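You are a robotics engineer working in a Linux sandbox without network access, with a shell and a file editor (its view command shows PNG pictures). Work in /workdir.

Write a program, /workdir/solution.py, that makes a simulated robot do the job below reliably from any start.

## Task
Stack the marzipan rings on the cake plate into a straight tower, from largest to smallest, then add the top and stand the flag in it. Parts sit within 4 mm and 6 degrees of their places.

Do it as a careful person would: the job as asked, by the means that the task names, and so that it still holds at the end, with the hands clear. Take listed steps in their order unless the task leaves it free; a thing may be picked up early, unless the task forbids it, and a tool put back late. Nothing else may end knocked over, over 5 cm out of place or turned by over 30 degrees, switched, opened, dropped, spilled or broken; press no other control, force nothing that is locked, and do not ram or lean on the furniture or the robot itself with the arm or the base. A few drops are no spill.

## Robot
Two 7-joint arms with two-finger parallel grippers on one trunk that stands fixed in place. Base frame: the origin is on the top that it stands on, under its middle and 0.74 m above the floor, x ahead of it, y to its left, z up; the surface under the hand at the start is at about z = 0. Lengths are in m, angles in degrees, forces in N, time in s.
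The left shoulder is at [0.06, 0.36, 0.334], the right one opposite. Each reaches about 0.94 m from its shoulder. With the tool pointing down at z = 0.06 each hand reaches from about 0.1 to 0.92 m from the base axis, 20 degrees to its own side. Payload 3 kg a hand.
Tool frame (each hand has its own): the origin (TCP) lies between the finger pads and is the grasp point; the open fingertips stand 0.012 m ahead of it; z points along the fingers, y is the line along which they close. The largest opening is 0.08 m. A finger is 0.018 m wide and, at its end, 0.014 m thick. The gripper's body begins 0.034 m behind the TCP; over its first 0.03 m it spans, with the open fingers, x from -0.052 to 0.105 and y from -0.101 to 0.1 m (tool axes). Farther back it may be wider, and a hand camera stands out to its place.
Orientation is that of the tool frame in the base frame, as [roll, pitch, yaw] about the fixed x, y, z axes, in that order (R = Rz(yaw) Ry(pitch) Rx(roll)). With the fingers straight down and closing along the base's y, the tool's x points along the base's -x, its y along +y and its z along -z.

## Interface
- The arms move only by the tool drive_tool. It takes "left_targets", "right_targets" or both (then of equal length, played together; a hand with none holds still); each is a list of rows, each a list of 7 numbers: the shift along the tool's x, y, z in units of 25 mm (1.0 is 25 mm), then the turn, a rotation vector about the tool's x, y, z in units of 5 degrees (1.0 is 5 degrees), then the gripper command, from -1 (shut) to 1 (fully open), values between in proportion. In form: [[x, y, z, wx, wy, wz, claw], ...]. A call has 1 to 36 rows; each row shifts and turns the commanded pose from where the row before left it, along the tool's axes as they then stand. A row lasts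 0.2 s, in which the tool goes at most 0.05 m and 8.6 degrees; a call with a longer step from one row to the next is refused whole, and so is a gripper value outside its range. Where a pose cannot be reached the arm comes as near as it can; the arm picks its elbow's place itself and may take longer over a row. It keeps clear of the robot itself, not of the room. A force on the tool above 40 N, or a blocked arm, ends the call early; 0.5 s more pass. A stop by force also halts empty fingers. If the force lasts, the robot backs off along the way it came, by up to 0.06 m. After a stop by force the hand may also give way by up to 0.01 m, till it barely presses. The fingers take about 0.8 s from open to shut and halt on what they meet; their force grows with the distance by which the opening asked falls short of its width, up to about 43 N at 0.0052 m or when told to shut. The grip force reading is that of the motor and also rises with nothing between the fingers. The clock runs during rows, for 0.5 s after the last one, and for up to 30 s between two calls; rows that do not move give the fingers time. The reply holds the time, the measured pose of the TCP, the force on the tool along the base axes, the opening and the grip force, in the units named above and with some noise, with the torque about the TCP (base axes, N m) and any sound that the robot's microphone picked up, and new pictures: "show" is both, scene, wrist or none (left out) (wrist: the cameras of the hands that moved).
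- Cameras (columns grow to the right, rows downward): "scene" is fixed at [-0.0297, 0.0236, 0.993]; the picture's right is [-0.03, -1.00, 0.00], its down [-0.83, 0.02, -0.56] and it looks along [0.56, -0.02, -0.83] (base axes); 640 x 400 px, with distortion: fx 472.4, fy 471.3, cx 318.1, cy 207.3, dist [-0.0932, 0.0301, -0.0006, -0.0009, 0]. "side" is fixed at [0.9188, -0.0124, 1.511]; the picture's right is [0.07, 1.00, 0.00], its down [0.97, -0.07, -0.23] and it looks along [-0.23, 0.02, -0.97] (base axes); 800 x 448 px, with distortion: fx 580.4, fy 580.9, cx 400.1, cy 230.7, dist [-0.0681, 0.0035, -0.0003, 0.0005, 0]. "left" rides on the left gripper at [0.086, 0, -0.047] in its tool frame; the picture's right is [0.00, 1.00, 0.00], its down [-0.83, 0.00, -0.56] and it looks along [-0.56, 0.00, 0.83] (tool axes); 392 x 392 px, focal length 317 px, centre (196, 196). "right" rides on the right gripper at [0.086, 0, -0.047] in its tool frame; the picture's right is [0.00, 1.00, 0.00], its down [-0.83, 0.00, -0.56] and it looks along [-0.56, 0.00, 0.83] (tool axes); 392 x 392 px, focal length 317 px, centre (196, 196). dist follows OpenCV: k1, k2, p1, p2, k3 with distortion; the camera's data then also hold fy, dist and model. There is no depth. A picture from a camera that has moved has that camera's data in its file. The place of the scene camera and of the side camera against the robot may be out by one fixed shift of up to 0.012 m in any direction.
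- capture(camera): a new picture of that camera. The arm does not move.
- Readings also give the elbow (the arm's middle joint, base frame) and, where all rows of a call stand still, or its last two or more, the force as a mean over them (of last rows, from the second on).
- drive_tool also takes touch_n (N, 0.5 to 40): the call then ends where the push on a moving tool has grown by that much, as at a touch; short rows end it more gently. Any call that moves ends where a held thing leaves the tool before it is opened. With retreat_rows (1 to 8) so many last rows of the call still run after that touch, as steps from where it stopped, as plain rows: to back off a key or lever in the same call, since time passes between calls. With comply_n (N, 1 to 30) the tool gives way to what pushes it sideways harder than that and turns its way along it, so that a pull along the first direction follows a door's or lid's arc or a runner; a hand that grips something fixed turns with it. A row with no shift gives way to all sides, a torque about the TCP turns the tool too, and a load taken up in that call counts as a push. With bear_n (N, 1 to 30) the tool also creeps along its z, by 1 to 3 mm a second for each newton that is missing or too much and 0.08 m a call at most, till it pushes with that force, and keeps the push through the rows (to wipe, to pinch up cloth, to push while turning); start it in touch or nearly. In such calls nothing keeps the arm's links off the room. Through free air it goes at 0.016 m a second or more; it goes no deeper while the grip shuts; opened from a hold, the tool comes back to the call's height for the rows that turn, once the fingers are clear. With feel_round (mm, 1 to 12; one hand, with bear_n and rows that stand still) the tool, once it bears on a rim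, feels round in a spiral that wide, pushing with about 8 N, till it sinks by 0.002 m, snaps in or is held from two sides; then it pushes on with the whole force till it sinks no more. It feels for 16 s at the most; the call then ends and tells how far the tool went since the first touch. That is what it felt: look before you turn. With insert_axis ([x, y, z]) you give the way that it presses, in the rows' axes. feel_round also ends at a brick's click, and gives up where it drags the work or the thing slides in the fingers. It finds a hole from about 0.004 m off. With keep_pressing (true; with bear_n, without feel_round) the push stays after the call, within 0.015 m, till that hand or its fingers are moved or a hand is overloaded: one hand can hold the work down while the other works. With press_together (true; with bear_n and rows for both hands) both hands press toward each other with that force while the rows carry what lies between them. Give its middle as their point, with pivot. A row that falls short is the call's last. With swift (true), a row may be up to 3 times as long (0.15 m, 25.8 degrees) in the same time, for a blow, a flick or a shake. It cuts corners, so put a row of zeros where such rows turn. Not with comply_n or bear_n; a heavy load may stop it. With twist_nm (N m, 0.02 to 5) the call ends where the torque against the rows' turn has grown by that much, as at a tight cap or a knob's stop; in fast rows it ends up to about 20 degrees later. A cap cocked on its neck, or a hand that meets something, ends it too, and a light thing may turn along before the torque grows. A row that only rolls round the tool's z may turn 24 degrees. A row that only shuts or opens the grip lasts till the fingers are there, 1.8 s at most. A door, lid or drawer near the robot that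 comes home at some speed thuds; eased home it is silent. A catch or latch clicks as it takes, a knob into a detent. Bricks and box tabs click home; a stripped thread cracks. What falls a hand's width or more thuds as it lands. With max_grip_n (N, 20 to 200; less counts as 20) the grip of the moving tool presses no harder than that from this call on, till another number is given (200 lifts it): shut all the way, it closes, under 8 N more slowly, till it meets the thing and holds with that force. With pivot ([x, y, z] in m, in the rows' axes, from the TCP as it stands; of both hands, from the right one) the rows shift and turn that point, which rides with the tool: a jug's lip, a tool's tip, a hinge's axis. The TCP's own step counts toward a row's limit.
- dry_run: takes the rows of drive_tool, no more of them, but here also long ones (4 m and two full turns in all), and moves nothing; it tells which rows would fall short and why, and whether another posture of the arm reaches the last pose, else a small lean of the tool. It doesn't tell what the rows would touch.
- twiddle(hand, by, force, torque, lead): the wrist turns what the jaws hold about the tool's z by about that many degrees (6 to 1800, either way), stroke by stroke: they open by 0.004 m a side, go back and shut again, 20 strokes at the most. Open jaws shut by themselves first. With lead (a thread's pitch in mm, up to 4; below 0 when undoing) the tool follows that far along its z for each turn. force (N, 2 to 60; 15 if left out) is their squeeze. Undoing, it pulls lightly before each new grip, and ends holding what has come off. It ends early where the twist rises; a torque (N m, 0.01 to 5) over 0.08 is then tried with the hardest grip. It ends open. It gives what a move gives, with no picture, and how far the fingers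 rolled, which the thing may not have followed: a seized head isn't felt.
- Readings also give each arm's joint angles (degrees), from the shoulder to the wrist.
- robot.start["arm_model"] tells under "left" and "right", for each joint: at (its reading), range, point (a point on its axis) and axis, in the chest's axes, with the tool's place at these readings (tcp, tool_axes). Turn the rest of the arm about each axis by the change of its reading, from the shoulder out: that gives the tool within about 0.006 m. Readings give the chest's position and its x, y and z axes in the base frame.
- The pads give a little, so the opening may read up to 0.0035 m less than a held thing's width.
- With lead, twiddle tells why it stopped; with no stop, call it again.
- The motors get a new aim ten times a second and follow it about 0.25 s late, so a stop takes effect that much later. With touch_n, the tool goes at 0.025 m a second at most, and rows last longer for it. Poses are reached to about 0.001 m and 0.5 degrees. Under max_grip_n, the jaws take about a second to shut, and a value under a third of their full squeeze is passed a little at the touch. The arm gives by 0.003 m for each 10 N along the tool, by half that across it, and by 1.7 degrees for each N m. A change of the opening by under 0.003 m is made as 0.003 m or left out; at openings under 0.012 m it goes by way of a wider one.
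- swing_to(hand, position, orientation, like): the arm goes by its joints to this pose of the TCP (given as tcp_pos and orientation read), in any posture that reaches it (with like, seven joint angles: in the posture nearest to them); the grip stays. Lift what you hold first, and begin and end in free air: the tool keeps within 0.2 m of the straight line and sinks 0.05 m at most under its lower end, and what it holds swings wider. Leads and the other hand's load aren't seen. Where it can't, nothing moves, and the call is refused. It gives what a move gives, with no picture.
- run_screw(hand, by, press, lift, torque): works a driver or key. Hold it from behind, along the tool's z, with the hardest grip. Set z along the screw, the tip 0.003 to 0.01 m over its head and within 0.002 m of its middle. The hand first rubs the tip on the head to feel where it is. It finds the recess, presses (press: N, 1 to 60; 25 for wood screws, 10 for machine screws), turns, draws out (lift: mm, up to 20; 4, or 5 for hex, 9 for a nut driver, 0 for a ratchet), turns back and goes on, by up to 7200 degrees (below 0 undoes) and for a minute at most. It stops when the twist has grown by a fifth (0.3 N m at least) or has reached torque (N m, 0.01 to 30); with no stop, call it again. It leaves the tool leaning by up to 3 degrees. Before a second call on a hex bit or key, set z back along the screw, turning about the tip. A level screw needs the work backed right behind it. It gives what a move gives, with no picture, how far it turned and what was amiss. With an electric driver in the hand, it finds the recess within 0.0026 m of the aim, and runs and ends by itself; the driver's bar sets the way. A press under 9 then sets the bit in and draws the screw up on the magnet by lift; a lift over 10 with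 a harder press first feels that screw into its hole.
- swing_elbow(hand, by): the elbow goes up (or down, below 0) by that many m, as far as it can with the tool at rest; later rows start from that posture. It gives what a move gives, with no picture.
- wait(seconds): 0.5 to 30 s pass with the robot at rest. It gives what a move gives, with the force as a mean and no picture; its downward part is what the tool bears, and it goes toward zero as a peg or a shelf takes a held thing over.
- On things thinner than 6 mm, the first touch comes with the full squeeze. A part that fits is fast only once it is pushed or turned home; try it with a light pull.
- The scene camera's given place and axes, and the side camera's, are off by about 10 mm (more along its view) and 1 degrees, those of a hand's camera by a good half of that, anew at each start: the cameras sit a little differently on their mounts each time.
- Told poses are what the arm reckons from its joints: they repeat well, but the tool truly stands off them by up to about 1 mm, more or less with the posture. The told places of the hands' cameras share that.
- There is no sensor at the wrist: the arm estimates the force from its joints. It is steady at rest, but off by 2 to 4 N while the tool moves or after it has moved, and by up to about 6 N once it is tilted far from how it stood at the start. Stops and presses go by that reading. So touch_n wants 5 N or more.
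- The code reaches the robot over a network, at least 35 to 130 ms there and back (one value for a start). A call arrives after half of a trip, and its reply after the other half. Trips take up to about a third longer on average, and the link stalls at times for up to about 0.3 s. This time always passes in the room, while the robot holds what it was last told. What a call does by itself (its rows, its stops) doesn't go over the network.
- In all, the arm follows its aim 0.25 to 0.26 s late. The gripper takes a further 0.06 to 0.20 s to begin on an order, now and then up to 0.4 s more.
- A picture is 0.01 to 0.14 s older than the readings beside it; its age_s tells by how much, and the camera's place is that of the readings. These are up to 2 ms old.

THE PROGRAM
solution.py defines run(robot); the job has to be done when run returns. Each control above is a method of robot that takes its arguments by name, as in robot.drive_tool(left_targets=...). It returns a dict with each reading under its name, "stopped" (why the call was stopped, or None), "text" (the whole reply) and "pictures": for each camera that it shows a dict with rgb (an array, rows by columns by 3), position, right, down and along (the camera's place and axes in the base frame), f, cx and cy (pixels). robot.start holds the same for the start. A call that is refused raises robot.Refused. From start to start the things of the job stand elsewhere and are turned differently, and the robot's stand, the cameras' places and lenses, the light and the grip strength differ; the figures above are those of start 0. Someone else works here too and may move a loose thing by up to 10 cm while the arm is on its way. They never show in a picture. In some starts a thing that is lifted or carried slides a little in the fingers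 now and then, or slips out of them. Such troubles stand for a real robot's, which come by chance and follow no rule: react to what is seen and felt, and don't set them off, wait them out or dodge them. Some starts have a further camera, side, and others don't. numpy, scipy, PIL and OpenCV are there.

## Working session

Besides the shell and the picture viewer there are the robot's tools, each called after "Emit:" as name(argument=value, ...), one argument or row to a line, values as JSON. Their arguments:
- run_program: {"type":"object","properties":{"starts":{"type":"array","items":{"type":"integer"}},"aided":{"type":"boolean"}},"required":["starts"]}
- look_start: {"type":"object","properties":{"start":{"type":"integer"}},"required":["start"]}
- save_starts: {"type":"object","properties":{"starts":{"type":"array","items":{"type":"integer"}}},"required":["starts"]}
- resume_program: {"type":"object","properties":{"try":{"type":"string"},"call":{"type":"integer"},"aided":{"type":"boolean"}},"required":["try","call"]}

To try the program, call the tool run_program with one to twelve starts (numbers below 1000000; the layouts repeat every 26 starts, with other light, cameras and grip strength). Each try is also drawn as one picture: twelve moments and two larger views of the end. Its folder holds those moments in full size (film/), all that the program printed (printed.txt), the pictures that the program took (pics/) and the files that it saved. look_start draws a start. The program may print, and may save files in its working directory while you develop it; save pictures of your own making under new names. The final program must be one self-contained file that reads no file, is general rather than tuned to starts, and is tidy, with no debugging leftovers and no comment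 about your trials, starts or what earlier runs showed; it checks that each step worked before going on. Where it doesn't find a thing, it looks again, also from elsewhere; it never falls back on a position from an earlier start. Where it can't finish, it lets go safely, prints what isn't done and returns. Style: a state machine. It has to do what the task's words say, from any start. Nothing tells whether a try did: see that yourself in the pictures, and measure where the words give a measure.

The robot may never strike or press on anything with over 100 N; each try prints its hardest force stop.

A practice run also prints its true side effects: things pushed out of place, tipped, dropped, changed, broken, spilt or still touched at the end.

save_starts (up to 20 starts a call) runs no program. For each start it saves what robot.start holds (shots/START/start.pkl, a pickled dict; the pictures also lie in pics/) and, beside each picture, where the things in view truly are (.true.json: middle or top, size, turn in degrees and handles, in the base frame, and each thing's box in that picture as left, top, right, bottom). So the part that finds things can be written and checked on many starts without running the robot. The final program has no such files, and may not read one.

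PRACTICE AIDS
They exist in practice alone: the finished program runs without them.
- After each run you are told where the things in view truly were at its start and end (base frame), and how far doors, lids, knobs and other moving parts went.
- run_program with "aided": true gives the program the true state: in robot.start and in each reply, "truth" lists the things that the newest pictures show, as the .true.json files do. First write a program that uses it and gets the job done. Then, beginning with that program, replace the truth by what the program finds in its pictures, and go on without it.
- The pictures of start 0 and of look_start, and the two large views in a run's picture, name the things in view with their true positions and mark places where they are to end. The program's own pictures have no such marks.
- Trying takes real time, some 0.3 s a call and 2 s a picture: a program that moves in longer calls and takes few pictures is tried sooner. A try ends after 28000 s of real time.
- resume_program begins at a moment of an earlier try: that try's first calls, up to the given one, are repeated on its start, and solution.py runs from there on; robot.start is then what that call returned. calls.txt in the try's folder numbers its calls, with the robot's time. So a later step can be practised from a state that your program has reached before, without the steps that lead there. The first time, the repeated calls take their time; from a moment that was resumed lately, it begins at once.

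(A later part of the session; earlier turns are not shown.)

```bash
cd /workdir/dev && head -c 29000 p5_job.py
```

```text
# ----------------------------------------------------------------------- job

ORDER = RINGS + [TOP, FLAG]
FLAG_DEPTH = 23.5 * MM
# The flag leans toward its cloth in the loose hole, so the top is set a little the other way.
TOP_OFFSET = 1.3 * MM
HOVER = 0.055
DROP = 0.7 * MM
WELL_PLACED = 2 * MM
ASKEW = 3.5 * MM
MAX_TILT = 40
MAX_TRIES = 7
MAX_SETBACKS = 25
# Yaw, pitch, distance and aim beside the plate of the views that calibrate a camera.
CALIBRATION_VIEWS = ((-20, 0, 0.32, 0.12), (45, -12, 0.23, 0.0), (90, 15, 0.38, 0.15),
                     (135, 0, 0.3, 0.08))


class Job:
    """The state machine.  Each state does one step and returns the next state."""

    def __init__(self, robot):
        self.robot = robot
        self.hands = [Hand(robot, "left"), Hand(robot, "right")]
        self.hand = self.hands[0]
        self.uncalibrated = list(self.hands)
        self.plate = self.holder = self.board = self.overview = None
        self.plate_found = False
        self.loose = {}
        self.tower = []
        self.sound = 0
        self.survey_due = False
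        self.grip = self.gripped = self.load = self.imprint = self.last_seen = None
        self.tries = Counter()
        self.setbacks = 0
        self.faults = []

    def run(self):
        state = self.choose
        while state:
            try:
                state = state()
            except (Setback, self.robot.Refused) as trouble:
                self.setbacks += 1
                print(f"{self.shape.name}: {trouble}")
                state = self.recover if self.setbacks < MAX_SETBACKS else self.finish

    # ---- states

    def choose(self):
        if self.uncalibrated or not self.plate_found:
            return self.find_plate
        if len(self.tower) == len(ORDER):
            return self.finish
        part = self.loose.get(self.shape)
        if part and self.survey_due:
            return self.survey
        if self.sound < len(self.tower) and part and not self.on_tower(part):
            part = self.tower.pop()
            self.loose[part.shape] = part
        self.tries[self.shape] += 1
        if self.tries[self.shape] > MAX_TRIES:
            return self.finish
        return self.inspect if part else self.search

    def find_plate(self):
        for picture in self.lookouts(self.uncalibrated[:1] or self.hands):
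            if not self.plate_found:
                self.spot_plate(picture)
            if not self.board:
                self.spot_board(picture)
            if self.plate_found and self.board:
                self.overview = picture
                return self.calibrate if self.uncalibrated else self.choose
        self.faults.append("the plate or the board was not found")
        return self.finish

    def calibrate(self):
        """Learn how the camera sits on the hand from views of the plate and the parts."""
        hand, plate, camera = self.hand, self.plate, self.hand.camera
        pictures = [self.overview]
        for yaw, pitch, distance, aside in CALIBRATION_VIEWS:
            target = plate.middle + [0.03, hand.side * aside, 0]
            yaw -= 15 * (self.setbacks % 4)
            pictures.append(self.look(hand, target, distance, -hand.side * yaw, pitch))
        fit([(picture, plate) for picture in pictures], {plate: LEVEL}, (), WIDEST, camera)
        if not (compare(pictures, plate, ()).good()
                and all(compare([picture], plate, ()).share > 0.4 for picture in pictures)):
            self.plate_found, camera.mount = False, camera.told
            raise Setback("the views of the plate disagree")
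        camera.doubt = MM
        self.see_holder(pictures)
        self.discover(pictures)
        sightings = [(picture, body) for picture, body in product(pictures, self.bodies())
                     if body.shape is not FLAG and picture.overlooks(body)
                     and self.measure([picture], body).good()]
        fit(sightings, {body: LEVEL if body.tilt < 2 else LOOSE for _, body in sightings},
            self.screens(), NARROW, camera)
        self.loose[FLAG] = Body(FLAG, self.holder.pos)
        fly_cloth(pictures, self.loose[FLAG])
        self.uncalibrated.remove(hand)
        return self.choose

    def search(self):
        """Look for the part from place after place; then once more, taking nothing as known."""
        for _ in range(2):
            for picture in self.lookouts(self.hands):
                self.refresh(picture)
                if self.shape in self.loose:
                    return self.survey if self.survey_due else self.inspect
            self.loose = {shape: body for shape, body in self.loose.items() if shape is FLAG}
        self.faults.append(f"the {self.shape.name} was not found")
        return self.finish

    def inspect(self):
        """Measure the part from near by and again from just above the grip."""
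        shape = self.shape
        part = self.loose[shape]
        self.last_seen = part.pos
        grip = plan_grip(part, self.hands, self.room(shape))
        hand = grip.hand if grip else self.hand_for(part.pos)
        first = self.look(hand, part.middle, 0.17 + max(2 * shape.radius, shape.height) / 2,
                          hand.yaw(grip.pose) if grip else 0)
        self.refresh(first)
        if shape not in self.loose:
            raise Setback("it is no longer where it was")
        part = self.loose[shape]
        grip = plan_grip(part, [hand], self.room(shape))
        if not grip:
            raise Setback("there is no room to take it")
        hand.opening = grip.opening
        second = self.travel(grip.pose.backed(APPROACH), look=True)
        found = self.settle([first, second], part)
        if not (self.credible(found, 0.35)
                and compare([second], found.body, self.screens(shape)).good(seen=0)):
            raise Setback("the two views of it disagree")
        self.loose[shape] = found.body
        start, end = part.frame, found.body.frame
        if np.linalg.norm(end.pos - start.pos) > 5 * MM or angle_between(part.axis, found.body.axis) > 7:
            return self.choose
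        self.grip = Pose(end.world(start.local(grip.pose.pos)),
                         end.axes @ start.axes.T @ grip.pose.axes)
        return self.grasp

    def grasp(self):
        hand, shape = self.hand, self.shape
        part = self.loose[shape]
        picture = hand.move([self.grip], touch=8, look=True)
        if np.linalg.norm(hand.pose.pos - self.grip.pos) > 3 * MM:
            raise Setback("the fingers met something on the way down")
        there = self.measure([picture], part)
        DEV("share at grip", round(there.share, 2), round(there.seen, 2), np.round((there.body.pos - part.pos) @ hand.pose.axes / MM, 1))
        if there.seen > 0.1 and (there.share < 0.4 or apart(there.body.pos, part.pos) > 4 * MM):
            raise Setback("it is not between the fingers")
        hold = hold_for(shape)
        hand.pinch(hold)
        self.load = self.gripped = self.loose.pop(shape).carried(self.grip, TOOL)
        if hold.radius:
            self.load.side = -unit(self.load.pos * [0, 1, 0])
        if shape is RINGS[0] and apart(part.pos, self.seat()) < 0.02:
            return self.slide_home
        self.imprint = Imprint(hand.picture(), self.load) if shape in RINGS else None
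        hand.move([hand.pose.shifted(0.035 * part.axis)], pace=0.02)
        return self.carry if self.sound == len(self.tower) else self.clear_away

    def slide_home(self):
        """Centre the first ring.  On the plate, the rim leaves too little of it to lift it by."""
        self.shift_load(self.seat() + DROP * UP, touch=8)
        self.let_go()
        return self.verify

    def carry(self):
        """Bring the part over the tower and see how it and the tower stand."""
        yaw = plan_placing(self.hand, self.load, self.seat(), self.room(self.shape, tower=False))
        above = self.seat() + UP * (FLAG_DEPTH + 0.03 if self.shape is FLAG else HOVER)
        picture = self.travel(placing_pose(self.load, above, yaw), look=True)
        if not self.see_load(picture):
            raise Setback("it has shifted too far in the fingers")
        self.see_tower(picture)
        return self.set_down

    def set_down(self):
        self.put(self.seat())
        return self.verify

    def verify(self):
        """Measure the part on the tower; it is taken again if it does not sit well."""
        shape, hand = self.shape, self.hand
        part, pictures = self.loose[shape], []
        yaw = hand.yaw(hand.pose)
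        for turned in (0, -np.copysign(80, hand.twist(hand.pose))):
            pictures.append(self.look(hand, part.middle, 0.2 + shape.height / 2, yaw + turned))
            self.see_plate(pictures[-1])
            found = self.settle(pictures, part)
            off = apart(found.body.pos, self.seat())
            sits = (found.good(seen=0.25) and abs(found.body.pos[2] - self.seat()[2]) < 4 * MM
                    and found.body.tilt < (6 if shape is FLAG else 4))
            if sits and off < WELL_PLACED and shape is not FLAG:
                break
        del self.loose[shape]
        if sits and off < WELL_PLACED * (1.5 if shape is FLAG or self.tries[shape] > 3 else 1):
            print(f"{shape.name}: in place, {off / MM:.1f} mm and {found.body.tilt:.1f} degrees off")
            self.tower.append(found.body)
            self.sound, self.last_seen = len(self.tower), None
            self.survey_due = shape is TOP
        elif found.good(seen=0.25):
            print(f"{shape.name}: {off / MM:.1f} mm and {found.body.tilt:.1f} degrees off")
            self.loose[shape] = found.body
        else:
            self.last_seen = self.plate.pos
        return self.choose

    def survey(self):
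        """Measure the tower by its flanks.  It is taken down to the lowest part that is askew."""
        hand, bodies = self.hand, [Body(b.shape, b.pos, b.axis) for b in (self.plate, *self.tower)]
        plate, *parts = bodies
        pictures = [self.look(hand, (plate.pos + self.seat()) / 2, 0.29, -hand.side * yaw, -18)
                    for yaw in (45, 105, 165)]
        others = parts + list(self.loose.values())
        fit(list(product(pictures, bodies)), dict.fromkeys(bodies, STACKED), others)
        for level, part in enumerate(parts):
            found = compare(pictures, part, [other for other in others if other is not part])
            DEV("survey", part.shape.name, np.round((part.pos - plate.pos)[:2] / MM, 1), round(found.share, 2), round(found.seen, 2))
            if found.share > 0.5 and apart(part.pos, plate.pos) > ASKEW:
                print(f"{part.shape.name}: has moved, {apart(part.pos, plate.pos) / MM:.1f} mm off")
                self.tower[level] = part
                self.sound = min(self.sound, level)
        self.survey_due = False
        return self.choose

    def clear_away(self):
        self.put_aside()
        return self.choose

    def recover(self):
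        """Get the hand empty and free again."""
        hand = self.hand
        if self.load and self.tower:
            self.survey_due = True
        if self.load and hand.holding:
            return self.back_off if self.shape is FLAG else self.clear_away
        if self.load:
            self.last_seen, self.load = self.held.pos * [1, 1, 0], None
        if hand.squeeze > 1:
            hand.set_fingers(min(hand.gap + RELEASE, OPEN))
        if hand.pose.pos[2] < 0.3:
            hand.move([hand.within_reach(hand.pose.backed(0.04))], pace=0.02)
        return self.choose

    def back_off(self):
        """Lift the flag clear and turn the hand, to see it and the top from another side."""
        hand = self.hand
        self.tries[FLAG] += 1
        if self.tries[FLAG] > MAX_TRIES:
            return self.finish
        hand.move([hand.within_reach(hand.pose.shifted(0.03 * UP))], pace=0.02)
        spin = turn("z", -np.copysign(50, hand.twist(hand.pose)))
        self.travel(Pose(hand.pose.pos, spin @ hand.pose.axes))
        return self.carry

    def finish(self):
        """Let go of anything still held, take the hands away and say what is left undone."""
        for step in (self.put_aside, self.let_go, self.rest_hands):
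            try:
                step()
            except (Setback, self.robot.Refused) as trouble:
                self.faults.append(str(trouble))
        left = [shape.name for shape in ORDER[self.sound:]]
        print("Not done: " + ", ".join(left) if left else "The tower is complete.")
        for fault in self.faults:
            print(fault)

    # ---- what is known

    @property
    def shape(self):
        """The part whose turn it is."""
        return ORDER[min(len(self.tower), len(ORDER) - 1)]

    @property
    def held(self):
        """The load, in the base frame."""
        return self.load.carried(TOOL, self.hand.pose)

    def seat(self):
        """Where that part belongs."""
        if self.shape is FLAG:
            return self.tower[-1].pos + UP * (TOP.height - FLAG_DEPTH)
        seat = self.plate.pos + UP * (PLATE_FLOOR + len(self.tower) * RINGS[0].height)
        return seat - TOP_OFFSET * self.loose[FLAG].side if self.shape is TOP else seat

    def bodies(self):
        return [body for body in (self.plate, self.holder, *self.tower, *self.loose.values()) if body]

    def hand_for(self, place):
        return self.hands[int(place[1] < 0)]

    def on_tower(self, body):
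        return apart(body.pos, self.plate.pos) < PLATE.radius and body.lowest > self.seat()[2] - 0.025

    def overhang(self, body):
        """How far a body's middle lies beyond the board's edge; below zero over the board."""
        return box_distance(self.board.local(body.pos)[:2], *BOARD)

    def rests(self, body, picture):
        """Whether a part seen at this height can rest there.  One of the wrong size cannot."""
        slack = 0.025 * np.linalg.norm(picture.pose.pos - body.pos)
        sunk = self.overhang(body) < -4 * MM and body.pos[2] < BOARD_HEIGHT - slack
        if sunk or body.lowest < -slack or body.tilt > MAX_TILT:
            return False
        return body.lowest < BOARD_HEIGHT + slack or body.shape is self.shape and any(
            apart(body.pos, other.pos) < body.shape.radius + other.shape.radius
            and body.lowest < other.pos[2] + other.shape.height + slack
            for other in self.bodies() if other.shape is not body.shape)

    def credible(self, found, seen):
        """On the tower, the rings below take up half of a part's outline."""
        return found.good(seen / 2 if self.on_tower(found.body) else seen)

    def screens(self, shape=None):
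        """The bodies that hide or blur the outline of this shape."""
        return [body for body in self.bodies() if body.shape not in (shape, PLATE)]

    def room(self, without=None, tower=True):
        return Room([body for body in self.bodies() if body.shape is not without
                     and (tower or body not in (self.plate, *self.tower))], self.board)

    # ---- seeing

    def spot_plate(self, picture):
        for place in likely_places(picture, PLATE, BOARD_HEIGHT, 3):
            found = match([picture], Body(PLATE, place), Belief((0.03,) * 3, LEVEL.tilt),
                          self.screens())
            if found.good(seen=0.3) and abs(found.body.pos[2] - BOARD_HEIGHT) < 0.03:
                self.move_plate(np.append(found.body.pos[:2], BOARD_HEIGHT))
                self.plate_found = True
                return

    def move_plate(self, place):
        for body in self.tower:
            body.pos = body.pos + (place - self.plate.pos)
        self.plate = Body(PLATE, place)

    def spot_board(self, picture):
        """Find the flag holder: a round thing under the cloth, about which the board's edges fit."""
        best = 1.6
        for place in likely_places(picture, HOLDER, BOARD_HEIGHT, 30):
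            found = match([picture], Body(HOLDER, place), LEVEL, (), NARROW)
            if found.share < 0.45:
                continue
            board = max((Pose(found.body.pos, turn("z", yaw)) for yaw in range(-12, 13)),
                        key=lambda board: board_contrast(picture, board))
            flag = Body(FLAG, board.pos)
            score = found.share + fly_cloth([picture], flag) + board_contrast(picture, board) / 60
            if score > best:
                best, self.board, self.holder = score, board, Body(HOLDER, board.pos)
                self.loose[FLAG] = flag

    def measure(self, pictures, body):
        """Fit a body that is known to within a few millimetres."""
        return match(pictures, body, NEARBY, self.screens(body.shape), NARROW)

    def settle(self, pictures, guess):
        """Fit a part near a guess; it counts as lying level if that fits about as well."""
        others = self.screens(guess.shape)
        free = match_loose(pictures, guess, others)
        if guess.shape is FLAG:
            return free
        place, radius = free.body.pos, guess.shape.radius
        overhang = self.overhang(free.body)
        height = BOARD_HEIGHT if overhang < radius / 2 else 0
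        if apart(place, self.seat()) < 0.025:
            height = self.seat()[2]
        sight = place - pictures[-1].pose.pos
        level = match(pictures, guess.upright(place + sight * (height - place[2]) / sight[2]),
                      LEVEL, others, NARROW)
        on_edge = -8 * MM < overhang < radius + 8 * MM
        return level if level.share > min(free.share - 0.07, 1 if on_edge else 0.7) else free

    def discover(self, pictures):
        """Find in the first picture the parts whose places are unknown; the others check them."""
        accounted = [body.shape for body in (*self.bodies(), self.load) if body]
        picture, finds = pictures[0], []
        for shape in (shape for shape in ORDER[:-1] if shape not in accounted):
            for place in likely_places(picture, shape, BOARD_HEIGHT, 3):
                found = match_loose([picture], Body(shape, place), self.screens())
                if found.share > 0.5 and picture.overlooks(found.body):
                    found = self.settle([p for p in pictures if p.overlooks(found.body)], found.body)
                    if found.good(seen=0.6) and self.rests(found.body, picture):
                        finds.append(found)
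        for found in sorted(finds, key=lambda found: -found.share):
            body = found.body
            if body.shape not in self.loose and not any(
                    picture.lines_up(body, other) for other in self.loose.values()
                    if other.shape is not FLAG):
                self.loose[body.shape] = body

    def discover_on_tower(self, picture):
        """Find the part where it has fallen onto the tower and hides the part below."""
        below, seat = self.tower[-1], self.seat()
        if not picture.overlooks(below) or self.measure([picture], below).share > 0.7:
            return
        guesses = [Body(self.shape, place) for place in (seat, *(seat + 0.012 * spokes(6)))]
        found = self.settle([picture], best_match([picture], guesses, LOOSE, self.screens()).body)
        if found.good(seen=0.3) and self.rests(found.body, picture):
            self.loose[self.shape] = found.body

    def discover_flag(self, picture):
        self.see_holder([picture])
        for place in (self.holder.pos, self.seat()):
            flag = Body(FLAG, place)
            if fly_cloth([picture], flag) > 0.3:
                found = self.settle([picture], flag)
                if found.good(seen=0.25):
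                    self.loose[FLAG] = found.body

    def refresh(self, picture):
        """Bring all that the picture shows up to date."""
        self.see_plate(picture)
        for shape, body in list(self.loose.items()):
            seen = compare([picture], body, self.screens(shape))
            doubted = seen.seen > 0.5 and seen.share < 0.8 and picture.overlooks(body)
            if shape is self.shape or doubted and shape is not FLAG:
                found = self.settle([picture], body)
                if self.credible(found, 0.25) and self.rests(found.body, picture):
                    self.loose[shape] = found.body
                else:
                    del self.loose[shape]
        self.discover([picture])
        if self.shape is FLAG and FLAG not in self.loose:
            self.discover_flag(picture)
        elif self.shape not in self.loose and self.tower:
            self.discover_on_tower(picture)

    def see_holder(self, pictures):
        found = match_holder(pictures, self.holder)
        if found.good():
            self.holder, self.board = found.body, Pose(found.body.pos, self.board.axes)

    def see_plate(self, picture):
        if not picture.overlooks(self.plate):
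            return
        others = self.screens() + ([self.load.carried(TOOL, picture.tool)] if self.load else [])
        found = match([picture], self.plate, Belief((3 * MM, 3 * MM, 0.1 * MM), LEVEL.tilt), others)
        if found.good(seen=0.2):
            self.move_plate(found.body.pos)
        elif found.seen > 0.2 and found.share < 0.4:
            self.plate_found = False
            raise Setback("the plate is no longer where it was")

    def see_tower(self, picture):
        self.see_plate(picture)
        if self.shape is FLAG:
            found = match([picture], self.tower[-1], LEVEL,
                          [*self.screens(TOP), self.load.carried(TOOL, picture.tool)], NARROW)
            if found.good(seen=0.25):
                self.tower[-1] = found.body

    def see_load(self, picture):
        """See how the part now lies in the fingers; return whether that could be made out."""
        if self.imprint:
            seen = self.imprint.follow(picture)
            DEV("imprint", round(self.imprint.likeness, 3), np.round(self.imprint.slide[:3] / MM, 1), np.round(np.degrees(self.imprint.slide[3:]), 1))
        else:
            found = match_held(picture, self.gripped, hold_for(self.shape).waist,
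                               self.screens() if self.shape is TOP else ())
            DEV("held", round(found.share, 2), round(found.seen, 2), np.round(picture.tool.local(found.body.pos) / MM, 1), np.round(found.body.axis @ picture.tool.axes, 3))
            seen = found.body.carried(picture.tool, TOOL) if found.good(seen=0.1) else None
        self.load = seen or self.load
        return seen is not None

    # ---- moving

    def travel(self, goal, look=False):
        hand = self.hand
        way = self.room().route(hand, goal, max(hand.gap, hand.opening), self.load)
        return hand.move(way, 0.035 if self.load else 0.045, look=look)

    def use(self, hand):
        """Give the work to this hand, with the other one out of its way."""
        for other in self.hands:
            away = np.linalg.norm(other.pose.pos - other.rest.pos) > 0.02
            if away and other is not hand or other.contorted:
                self.hand = other
                self.travel(other.rest)
                if other.contorted:
                    other.straighten()
        self.hand = hand

    def rest_hands(self):
        self.use(None)

    def look(self, hand, target, distance, yaw, pitch=0):
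        self.use(hand)
        hand.opening = OPEN
        screens = [body for body in self.screens(self.shape)
                   if body.middle[2] > target[2] + 0.02 and apart(body.pos, target) > 0.02]
        return self.travel(plan_view(hand, target, distance, yaw, pitch, self.room(), screens), True)

    def lookouts(self, hands):
        """Yield pictures of where the part was last seen, the tower and all that is in reach."""
        spots = [] if self.last_seen is None else [(self.last_seen, 0.33, 10)]
        spots += [(self.seat(), 0.24, 10)] if self.tower else []
        spots += [((0.58, 0.22 * hand.side, 0), 0.54, 34) for hand in hands]
        spots += [((x, y * hand.side, 0), 0.38, 34) for hand in hands
                  for x, y in ((0.72, 0.1), (0.45, 0.1), (0.4, 0.42), (0.72, 0.42))]
        for place, distance, pitch in spots:
            yield self.look(self.hand_for(place), np.array(place), distance, 0, pitch)

    def put(self, seat):
        """Lower the load almost onto the seat and let go.  Pressed, the rings would creep."""
        hand, shape = self.hand, self.load.shape
        yaw = present_yaw(hand, self.load)
        near = seat + UP * (FLAG_DEPTH * (shape is FLAG) + 0.011)
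        for _ in range(3):
            self.see_load(hand.move([placing_pose(self.load, near, yaw)], pace=0.02, look=True))
            if apart(self.held.pos, seat) < 2 * MM and self.held.tilt < 1.2:
                break
        tips = fingertips(placing_pose(self.load, seat, yaw), hand.gap + RELEASE)
        lift = max(1.5 * MM - self.room().ground_gap(tips), DROP)
        self.shift_load(seat + lift * UP, touch=5)
        if self.held.pos[2] > seat[2] + max(lift + 3 * MM, 9 * MM):
            raise Setback("it met something on the way down")
        self.let_go()
        self.loose[shape].pos = seat

    def shift_load(self, place, **options):
        return self.hand.move([self.hand.pose.shifted(place - self.held.pos)], **options)

    def let_go(self):
        hand = self.hand
        if self.load:
            self.loose[self.load.shape] = self.load.carried(TOOL, hand.pose)
            self.load = None
            hand.set_fingers(min(hand.gap + RELEASE, OPEN))
            hand.move([hand.pose.backed(0.035)], pace=0.025)

    def put_aside(self):
        """Set the load down on the nearest free spot of the board; the flag, in its holder."""
        if not self.load:
            return
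        hand, shape = self.hand, self.load.shape
        spots = [self.holder.pos]
        if shape is not FLAG:
            ranges = [np.arange(low + shape.radius, high - shape.radius, 0.02)
                      for low, high in zip(*BOARD)]
            spots = self.board.world(np.array(list(product(*ranges, [0.0]))))

        def cost(spot):
            gap = min(apart(spot, body.pos) - body.shape.radius - shape.radius
                      for body in self.bodies())
            return apart(spot, hand.rest.pos) + 20 * max(0.045 - gap, 0)

        spot = min(spots, key=cost)
        yaw = plan_placing(hand, self.load, spot, self.room(HOLDER))
        self.travel(placing_pose(self.load, spot + HOVER * UP, yaw))
        self.put(spot)


def run(robot):
    Job(robot).run()
```

```bash
cd /workdir/dev && cat common.py; echo ------; cat tail_dev.py; echo ------; cat /tmp/b.py; echo -----; cat /tmp/v.py; echo ----; cat /tmp/bel.py; ls /workdir/runs | tail -30; ls /workdir/shots | head -50
```

```text
import sys,pickle,time; sys.path.insert(0,'/workdir/dev')
from sheet import sheet
import glob
src=''.join(open(f).read() for f in sorted(glob.glob('/workdir/dev/p[0-9]_*.py')))
exec(compile(src,'sol','exec'))
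np.set_printoptions(precision=2,suppress=True,linewidth=200)
def tool_of(r,h): return Pose(np.array(r[h+'_tcp_pos']),Rotation.from_euler('xyz',r[h+'_orientation'],degrees=True).as_matrix())
def load(run):
    st,log=pickle.load(open(f'/workdir/runs/{run}/log.pkl','rb'))
    cams={h:Camera(tool_of(st,h),st['pictures'][h]) for h in('left','right')}
    P=[]
    for tag,r in log:
        for h,s in r['pictures'].items():
            if h in cams and h+'_tcp_pos' in r:
                p=Picture(cams[h],s,r[h+'_tcp_pos'],r[h+'_finger_gap']); p.tag=tag; p.hand=h; p.truth=r.get('truth'); P.append(p)
    return st,cams,P
def tbody(o):
    n=o['name']; c=np.array(o['centre'])
    sh=RINGS[round((.145-o['size'][0])/.01)] if n=='marzipan ring' else TOP if 'top' in n else PLATE if 'plate' in n else FLAG if 'flag' in n else None
    if sh is None: return None
    if sh is FLAG: c=c-.02*np.array([np.cos(np.radians(o['yaw'])),np.sin(np.radians(o['yaw'])),0])
    b=Body(sh,c-UP*sh.height/2); b.ttilt=o['tilt']; return b
def tbodies(T): return {b.shape:b for b in map(tbody,T) if b}
def draw(p,bodies,others=(),sc=2):
    im=cv2.resize(p.rgb[...,::-1].astype('u1'),None,fx=sc,fy=sc,interpolation=cv2.INTER_CUBIC)
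    for b in bodies:
        e=find_edges(p,b,[o for o in others if o is not b],1.5*MM); ok=e.found&(abs(edge_misses(p,b,e)[0])<2.2)
        for u,k in zip(p.project(b.frame.world(e.points))[0],ok):
            cv2.circle(im,tuple(int(a) for a in (u+.5)*sc*8-4),9,(0,255,0) if k else (255,0,255),-1,cv2.LINE_AA,3)
    return im
def mount(c): return c.told.local(c.mount.pos)*1000,np.degrees(Rotation.from_matrix(c.told.axes.T@c.mount.axes).as_rotvec())

def use_mounts(cams):
    M=pickle.load(open('/workdir/v/mounts.pkl','rb'))
    for c in cams.values():
        k=tuple(np.round(c.told.pos,7))
        if k in M: c.mount=Pose(*M[k]); c.doubt=MM

import json,os
def load_pics(run):
    """pictures of a run without a log, from its pics folder"""
    s=int(run.split('start')[1]); d=f'/workdir/runs/{run}/pics'
    def shot(f):
        j=json.load(open(f[:-3]+'json')); j['rgb']=cv2.imread(f)[...,::-1]; return j
    st=pickle.load(open(f'/workdir/shots/{s}/start.pkl','rb')) if os.path.exists(f'/workdir/shots/{s}/start.pkl') else None
    cams={h:Camera(tool_of(st,h),st['pictures'][h]) for h in('left','right')}
    P=[]
    for f in sorted(glob.glob(d+'/*.png'),key=lambda f:int(os.path.basename(f).split('_')[0])):
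        n,h=os.path.basename(f)[:-4].split('_')
        if h in cams and int(n)>0:
            j=shot(f); c=cams[h]; ax=Camera.axes_of(j)@c.told.axes.T
            p=Picture(c,j,np.array(j['position'])-ax@c.told.pos,0.08); p.hand=h; p.n=int(n); P.append(p)
    return st,cams,P
def start_truth(s):
    T={}
    for f in glob.glob(f'/workdir/shots/{s}/pics/*.true.json'):
        d=json.load(open(f)); d=d if isinstance(d,list) else d.get('things',d)
        for o in d: T[(o['name'],round(o['size'][0],3))]=o
    return list(T.values())
class R: pass
def new_job(st):
    r=R(); r.start=st; return Job(r)
def snaps(run):
    """pictures by call number, each with the camera mount and the beliefs of that moment"""
    st,log=pickle.load(open(f'/workdir/runs/{run}/log.pkl','rb'))
    out={}
    for k,(tag,r) in enumerate(log):
        for h,s in r['pictures'].items():
            if h in ('left','right') and h+'_tcp_pos' in r:
                cam=Camera(tool_of(st,h),st['pictures'][h]); nx=log[min(k+1,len(log)-1)][1]['snap']
                cam.mount=Pose(*nx['mounts'][h]); cam.doubt=MM
                p=Picture(cam,s,r[h+'_tcp_pos'],r[h+'_finger_gap']); p.tag=tag; p.hand=h; p.truth=r.get('truth')
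                S={x.name:x for x in ORDER+[PLATE,HOLDER]}
                p.before={S[n]:Body(S[n],a,b) for n,a,b in r['snap']['bodies']}
                p.after={S[n]:Body(S[n],a,b) for n,a,b in nx['bodies']}
                l=r['snap']['load']; p.load=l and Body(S[l[0]],l[1],l[2])
                out[r['snap']['n']]=p
    return out
def grid(ims,name,cols=3):
    ims=list(ims)
    while len(ims)%cols: ims.append(ims[0]*0)
    cv2.imwrite(f'/workdir/v/{name}.png',np.vstack([np.hstack(ims[i:i+cols]) for i in range(0,len(ims),cols)]))
def oval(pics,body,others):
    """level fit with an extra stretch: returns pos, mean radius error, ovality amplitude and direction"""
    b=match(pics,body,LEVEL,others,NARROW).body
    E=[find_edges(p,b,others,3.5*MM) for p in pics]
    def res(x):
        out=[]
        for p,e in zip(pics,E):
            q=e.points.copy(); a=np.arctan2(q[:,1],q[:,0]); r=np.hypot(q[:,0],q[:,1])
            q[:,:2]*=(1+(x[2]+x[3]*np.cos(2*a)+x[4]*np.sin(2*a))*MM/b.shape.radius)[:,None]
            px,_=p.project(b.pos+q+np.array([x[0],x[1],0])*MM)
            out.append(((px-e.pixels)*e.normals).sum(1)[e.found])
        return np.concatenate(out)
    r=least_squares(res,np.zeros(5),loss='cauchy',f_scale=.7); x=r.x
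    return f'pos {np.round(b.pos[:2]*1000+x[:2],1)} dr {x[2]:.2f} oval {np.hypot(x[3],x[4]):.2f} short dir {(np.degrees(np.arctan2(x[4],x[3]))/2+90)%180:.0f} med {np.median(abs(r.fun)):.2f}'
------


import pickle as _pickle, time as _time, traceback as _tb, sys as _sys


_out = []
_print = print


def DEV(*a):
    _out.append(' '.join(map(str, a)))


def print(*a):
    DEV(*a)
    if 'in place' not in a[0]: _print(*a)


class _Rec:
    def __init__(self, robot):
        self.robot, self.start, self.Refused, self.log, self.job, self.n = robot, robot.start, robot.Refused, [], None, 0
        self.cpu = _time.process_time(); self.truth = {}

    def __getattr__(self, name):
        def call(**kw):
            f = _sys._getframe(1); stack = []
            while f: stack.append(f.f_code.co_name); f = f.f_back
            stack = [s for s in stack[::-1] if hasattr(Job, s) and s not in ('run',)]
            cpu = _time.process_time() - self.cpu
            rep = getattr(self.robot, name)(**kw); self.n += 1
            job = self.job; h = job.hand.name if job.hand else 'left'
            tag = '/'.join(stack) + ' ' + job.shape.name
            snap = dict(bodies=[(b.shape.name, b.pos.copy(), b.axis.copy()) for b in job.bodies()], load=job.load and (job.load.shape.name, job.load.pos.copy(), job.load.axis.copy()), mounts={x.name: tuple(x.camera.mount) for x in job.hands}, n=self.n)
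            self.log.append((tag, {**rep, 'snap': snap}))
            if h + '_tcp_pos' in rep:
                rows = kw.get(h + '_targets', [])
                extra = ''
                for o in rep.get('truth') or []:
                    nm = f"{o['size'][0] * 1000:.0f} mm ring" if o['name'] == 'marzipan ring' else o['name'].split()[-1]
                    c = np.array(o['centre'])
                    if nm == job.shape.name and job.load:
                        ax = Rotation.from_euler('xyz', rep[h + '_orientation'], degrees=True).as_matrix()
                        extra += f" held true {np.round((c - rep[h + '_tcp_pos']) @ ax * 1000, 1)} tilt {o.get('tilt')} est {np.round(job.load.middle * 1000, 1)}"
                    elif nm in self.truth and nm not in ('leaflet',) and np.linalg.norm(c - self.truth[nm]) > 0.0025:
                        extra += f" MOVED {nm} {self.truth[nm]}->{c} tilt {o.get('tilt')}"
                    self.truth[nm] = c
                DEV(f"   [{self.n}] t={rep['time_s']} cpu={cpu:.1f} {tag} {h[0]} {name if name != 'drive_tool' else len(rows)} p={rep[h + '_tcp_pos']} o={rep[h + '_orientation']} F={rep[h + '_contact_force']} gap={rep[h + '_finger_gap']} {rep[h + '_grasp_force']} q={[round(q) for q in rep[h + '_joint angles']]} {(rep['stopped'] or '')[:110]}{extra}")
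            self.cpu = _time.process_time()
            return rep
        return call


_make = Job


def run(robot):
    rec = _Rec(robot)
    rec.job = job = _make(rec)
    try:
        job.run()
    except Exception:
        _tb.print_exc(file=_sys.stdout)
    finally:
        for h in job.hands: DEV(h.name, 'mount', np.round(h.camera.told.local(h.camera.mount.pos) * 1000, 1))
        open('dev.txt', 'w').write('\n'.join(_out) + '\n')
        _pickle.dump((rec.start, rec.log), open('log.pkl', 'wb'))
------
exec(open('/workdir/dev/common.py').read())
ims=[]
for run in sys.argv[1:]:
    st,cams,P=load(run); T=tbodies(st['truth'])
    st_,log=pickle.load(open(f'/workdir/runs/{run}/log.pkl','rb'))
    for t,r in log[:30]:
        for k,v in tbodies(r.get('truth') or []).items(): T.setdefault(k,v)
    J=new_job(st); t0=time.process_time()
    for hand in J.hands:
        hand.camera=cams[hand.name]
        F=[p for p in P if p.hand==hand.name and p.tag.startswith('find_plate')]; C=[p for p in P if p.hand==hand.name and p.tag.startswith('calibrate')][:4]
        if len(C)<4: continue
        J.hand=hand; it=iter(C); J.look=lambda *a,**k: next(it)
        for p in F:
            if not J.plate_found: J.spot_plate(p)
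            if not J.board: J.spot_board(p)
        if not J.board or not J.plate_found: print(run,'no board/plate',J.plate_found); break
        J.overview=F[-1]
        try: J.calibrate()
        except Setback as e: print(run,hand.name,e)
        hand.pics=[F[-1]]+C
    bad=[]
    for sh in ORDER[:-1]:
        b=J.loose.get(sh); t=T.get(sh)
        if t is None: bad.append(f'{sh.name}:notruth'); continue
        c=t.pos+UP*sh.height/2
        if b is None: bad.append(f'{sh.name}: MISSING {c[:2]} t{t.ttilt}')
        elif np.linalg.norm(b.middle-c)>.004 or abs(b.tilt-t.ttilt)>4:
            bad.append(f'{sh.name}: {np.round((b.middle-c)*1000)} {b.tilt:.0f}/{t.ttilt}')
            if np.linalg.norm(b.middle-c)>.015:
                h=J.hand_for(b.pos); sc=J.screens(sh)
                bad.append([tuple(np.round(compare([p],b,sc)[1:],2)) for p in h.pics])
                ims.append(draw(h.pics[0],[b],sc,2))
    print(run,len(F),f'{time.process_time()-t0:.1f}s','tilted',[(sh.name[:3],t.ttilt) for sh,t in T.items() if t.ttilt>4],bad)
if ims: grid([cv2.resize(i,(660,660)) for i in ims],'ph_'+sys.argv[1],min(3,len(ims)))
-----
import sys; sys.path.insert(0,'/workdir/dev')
exec(open('/workdir/dev/common.py').read())
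ims=[]
for a in sys.argv[2:]:
    run,ns=a.split(':'); S=snaps(run)
    for n in map(int,ns.split(',')):
        p=S[n]; B=list(p.after.values())
        im=draw(p,B,[b for b in B if b.shape is not PLATE],2)[::1]
        for b in B:
            u=p.project(b.middle)[0]*2
            cv2.putText(im,b.shape.name.split()[0],(int(u[0])-12,int(u[1])+4),0,.45,(0,255,255),1,cv2.LINE_AA)
        cv2.putText(im,f'{run} {n} {p.tag}',(5,15),0,.5,(0,0,255),1,cv2.LINE_AA)
        ims.append(cv2.resize(im,(660,660),interpolation=cv2.INTER_AREA))
grid(ims,sys.argv[1],min(3,len(ims)))
----
import sys; sys.path.insert(0,'/workdir/dev')
exec(open('/workdir/dev/common.py').read())
run,n=sys.argv[1],int(sys.argv[2])
st,log=pickle.load(open(f'/workdir/runs/{run}/log.pkl','rb'))
T={}
for t,r in log[:n]: T.update({b.shape.name:b for b in tbodies(r.get('truth') or []).values()})
print(run,log[n][0])
for nm,a,b in log[n][1]['snap']['bodies']:
    e=(a-T[nm].pos)*1000 if nm in T else np.zeros(3)
    if len(sys.argv)>3 or np.abs(e).max()>2.5 or 'flag' in nm: print(' ',nm,a*1000,'tilt',round(angle_between(b,UP),1),'err',e, T[nm].ttilt if nm in T else '')
print('  known',len(log[n][1]['snap']['bodies']))
020_start44
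020_start45
020_start46
020_start47
021_start12
021_start45
021_start46
021_start48
022_start49
022_start50
022_start51
022_start52
022_start53
022_start54
023_start52
023_start55
023_start56
023_start57
023_start58
023_start59
024_start60
024_start61
024_start62
024_start63
024_start64
024_start65
025_start60
025_start61
025_start64
025_start66
0
1
10
11
12
13
14
15
16
17
18
19
2
20
21
22
23
24
25
26
27
28
29
3
30
31
32
33
34
35
36
37
38
39
4
5
6
7
8
9
```

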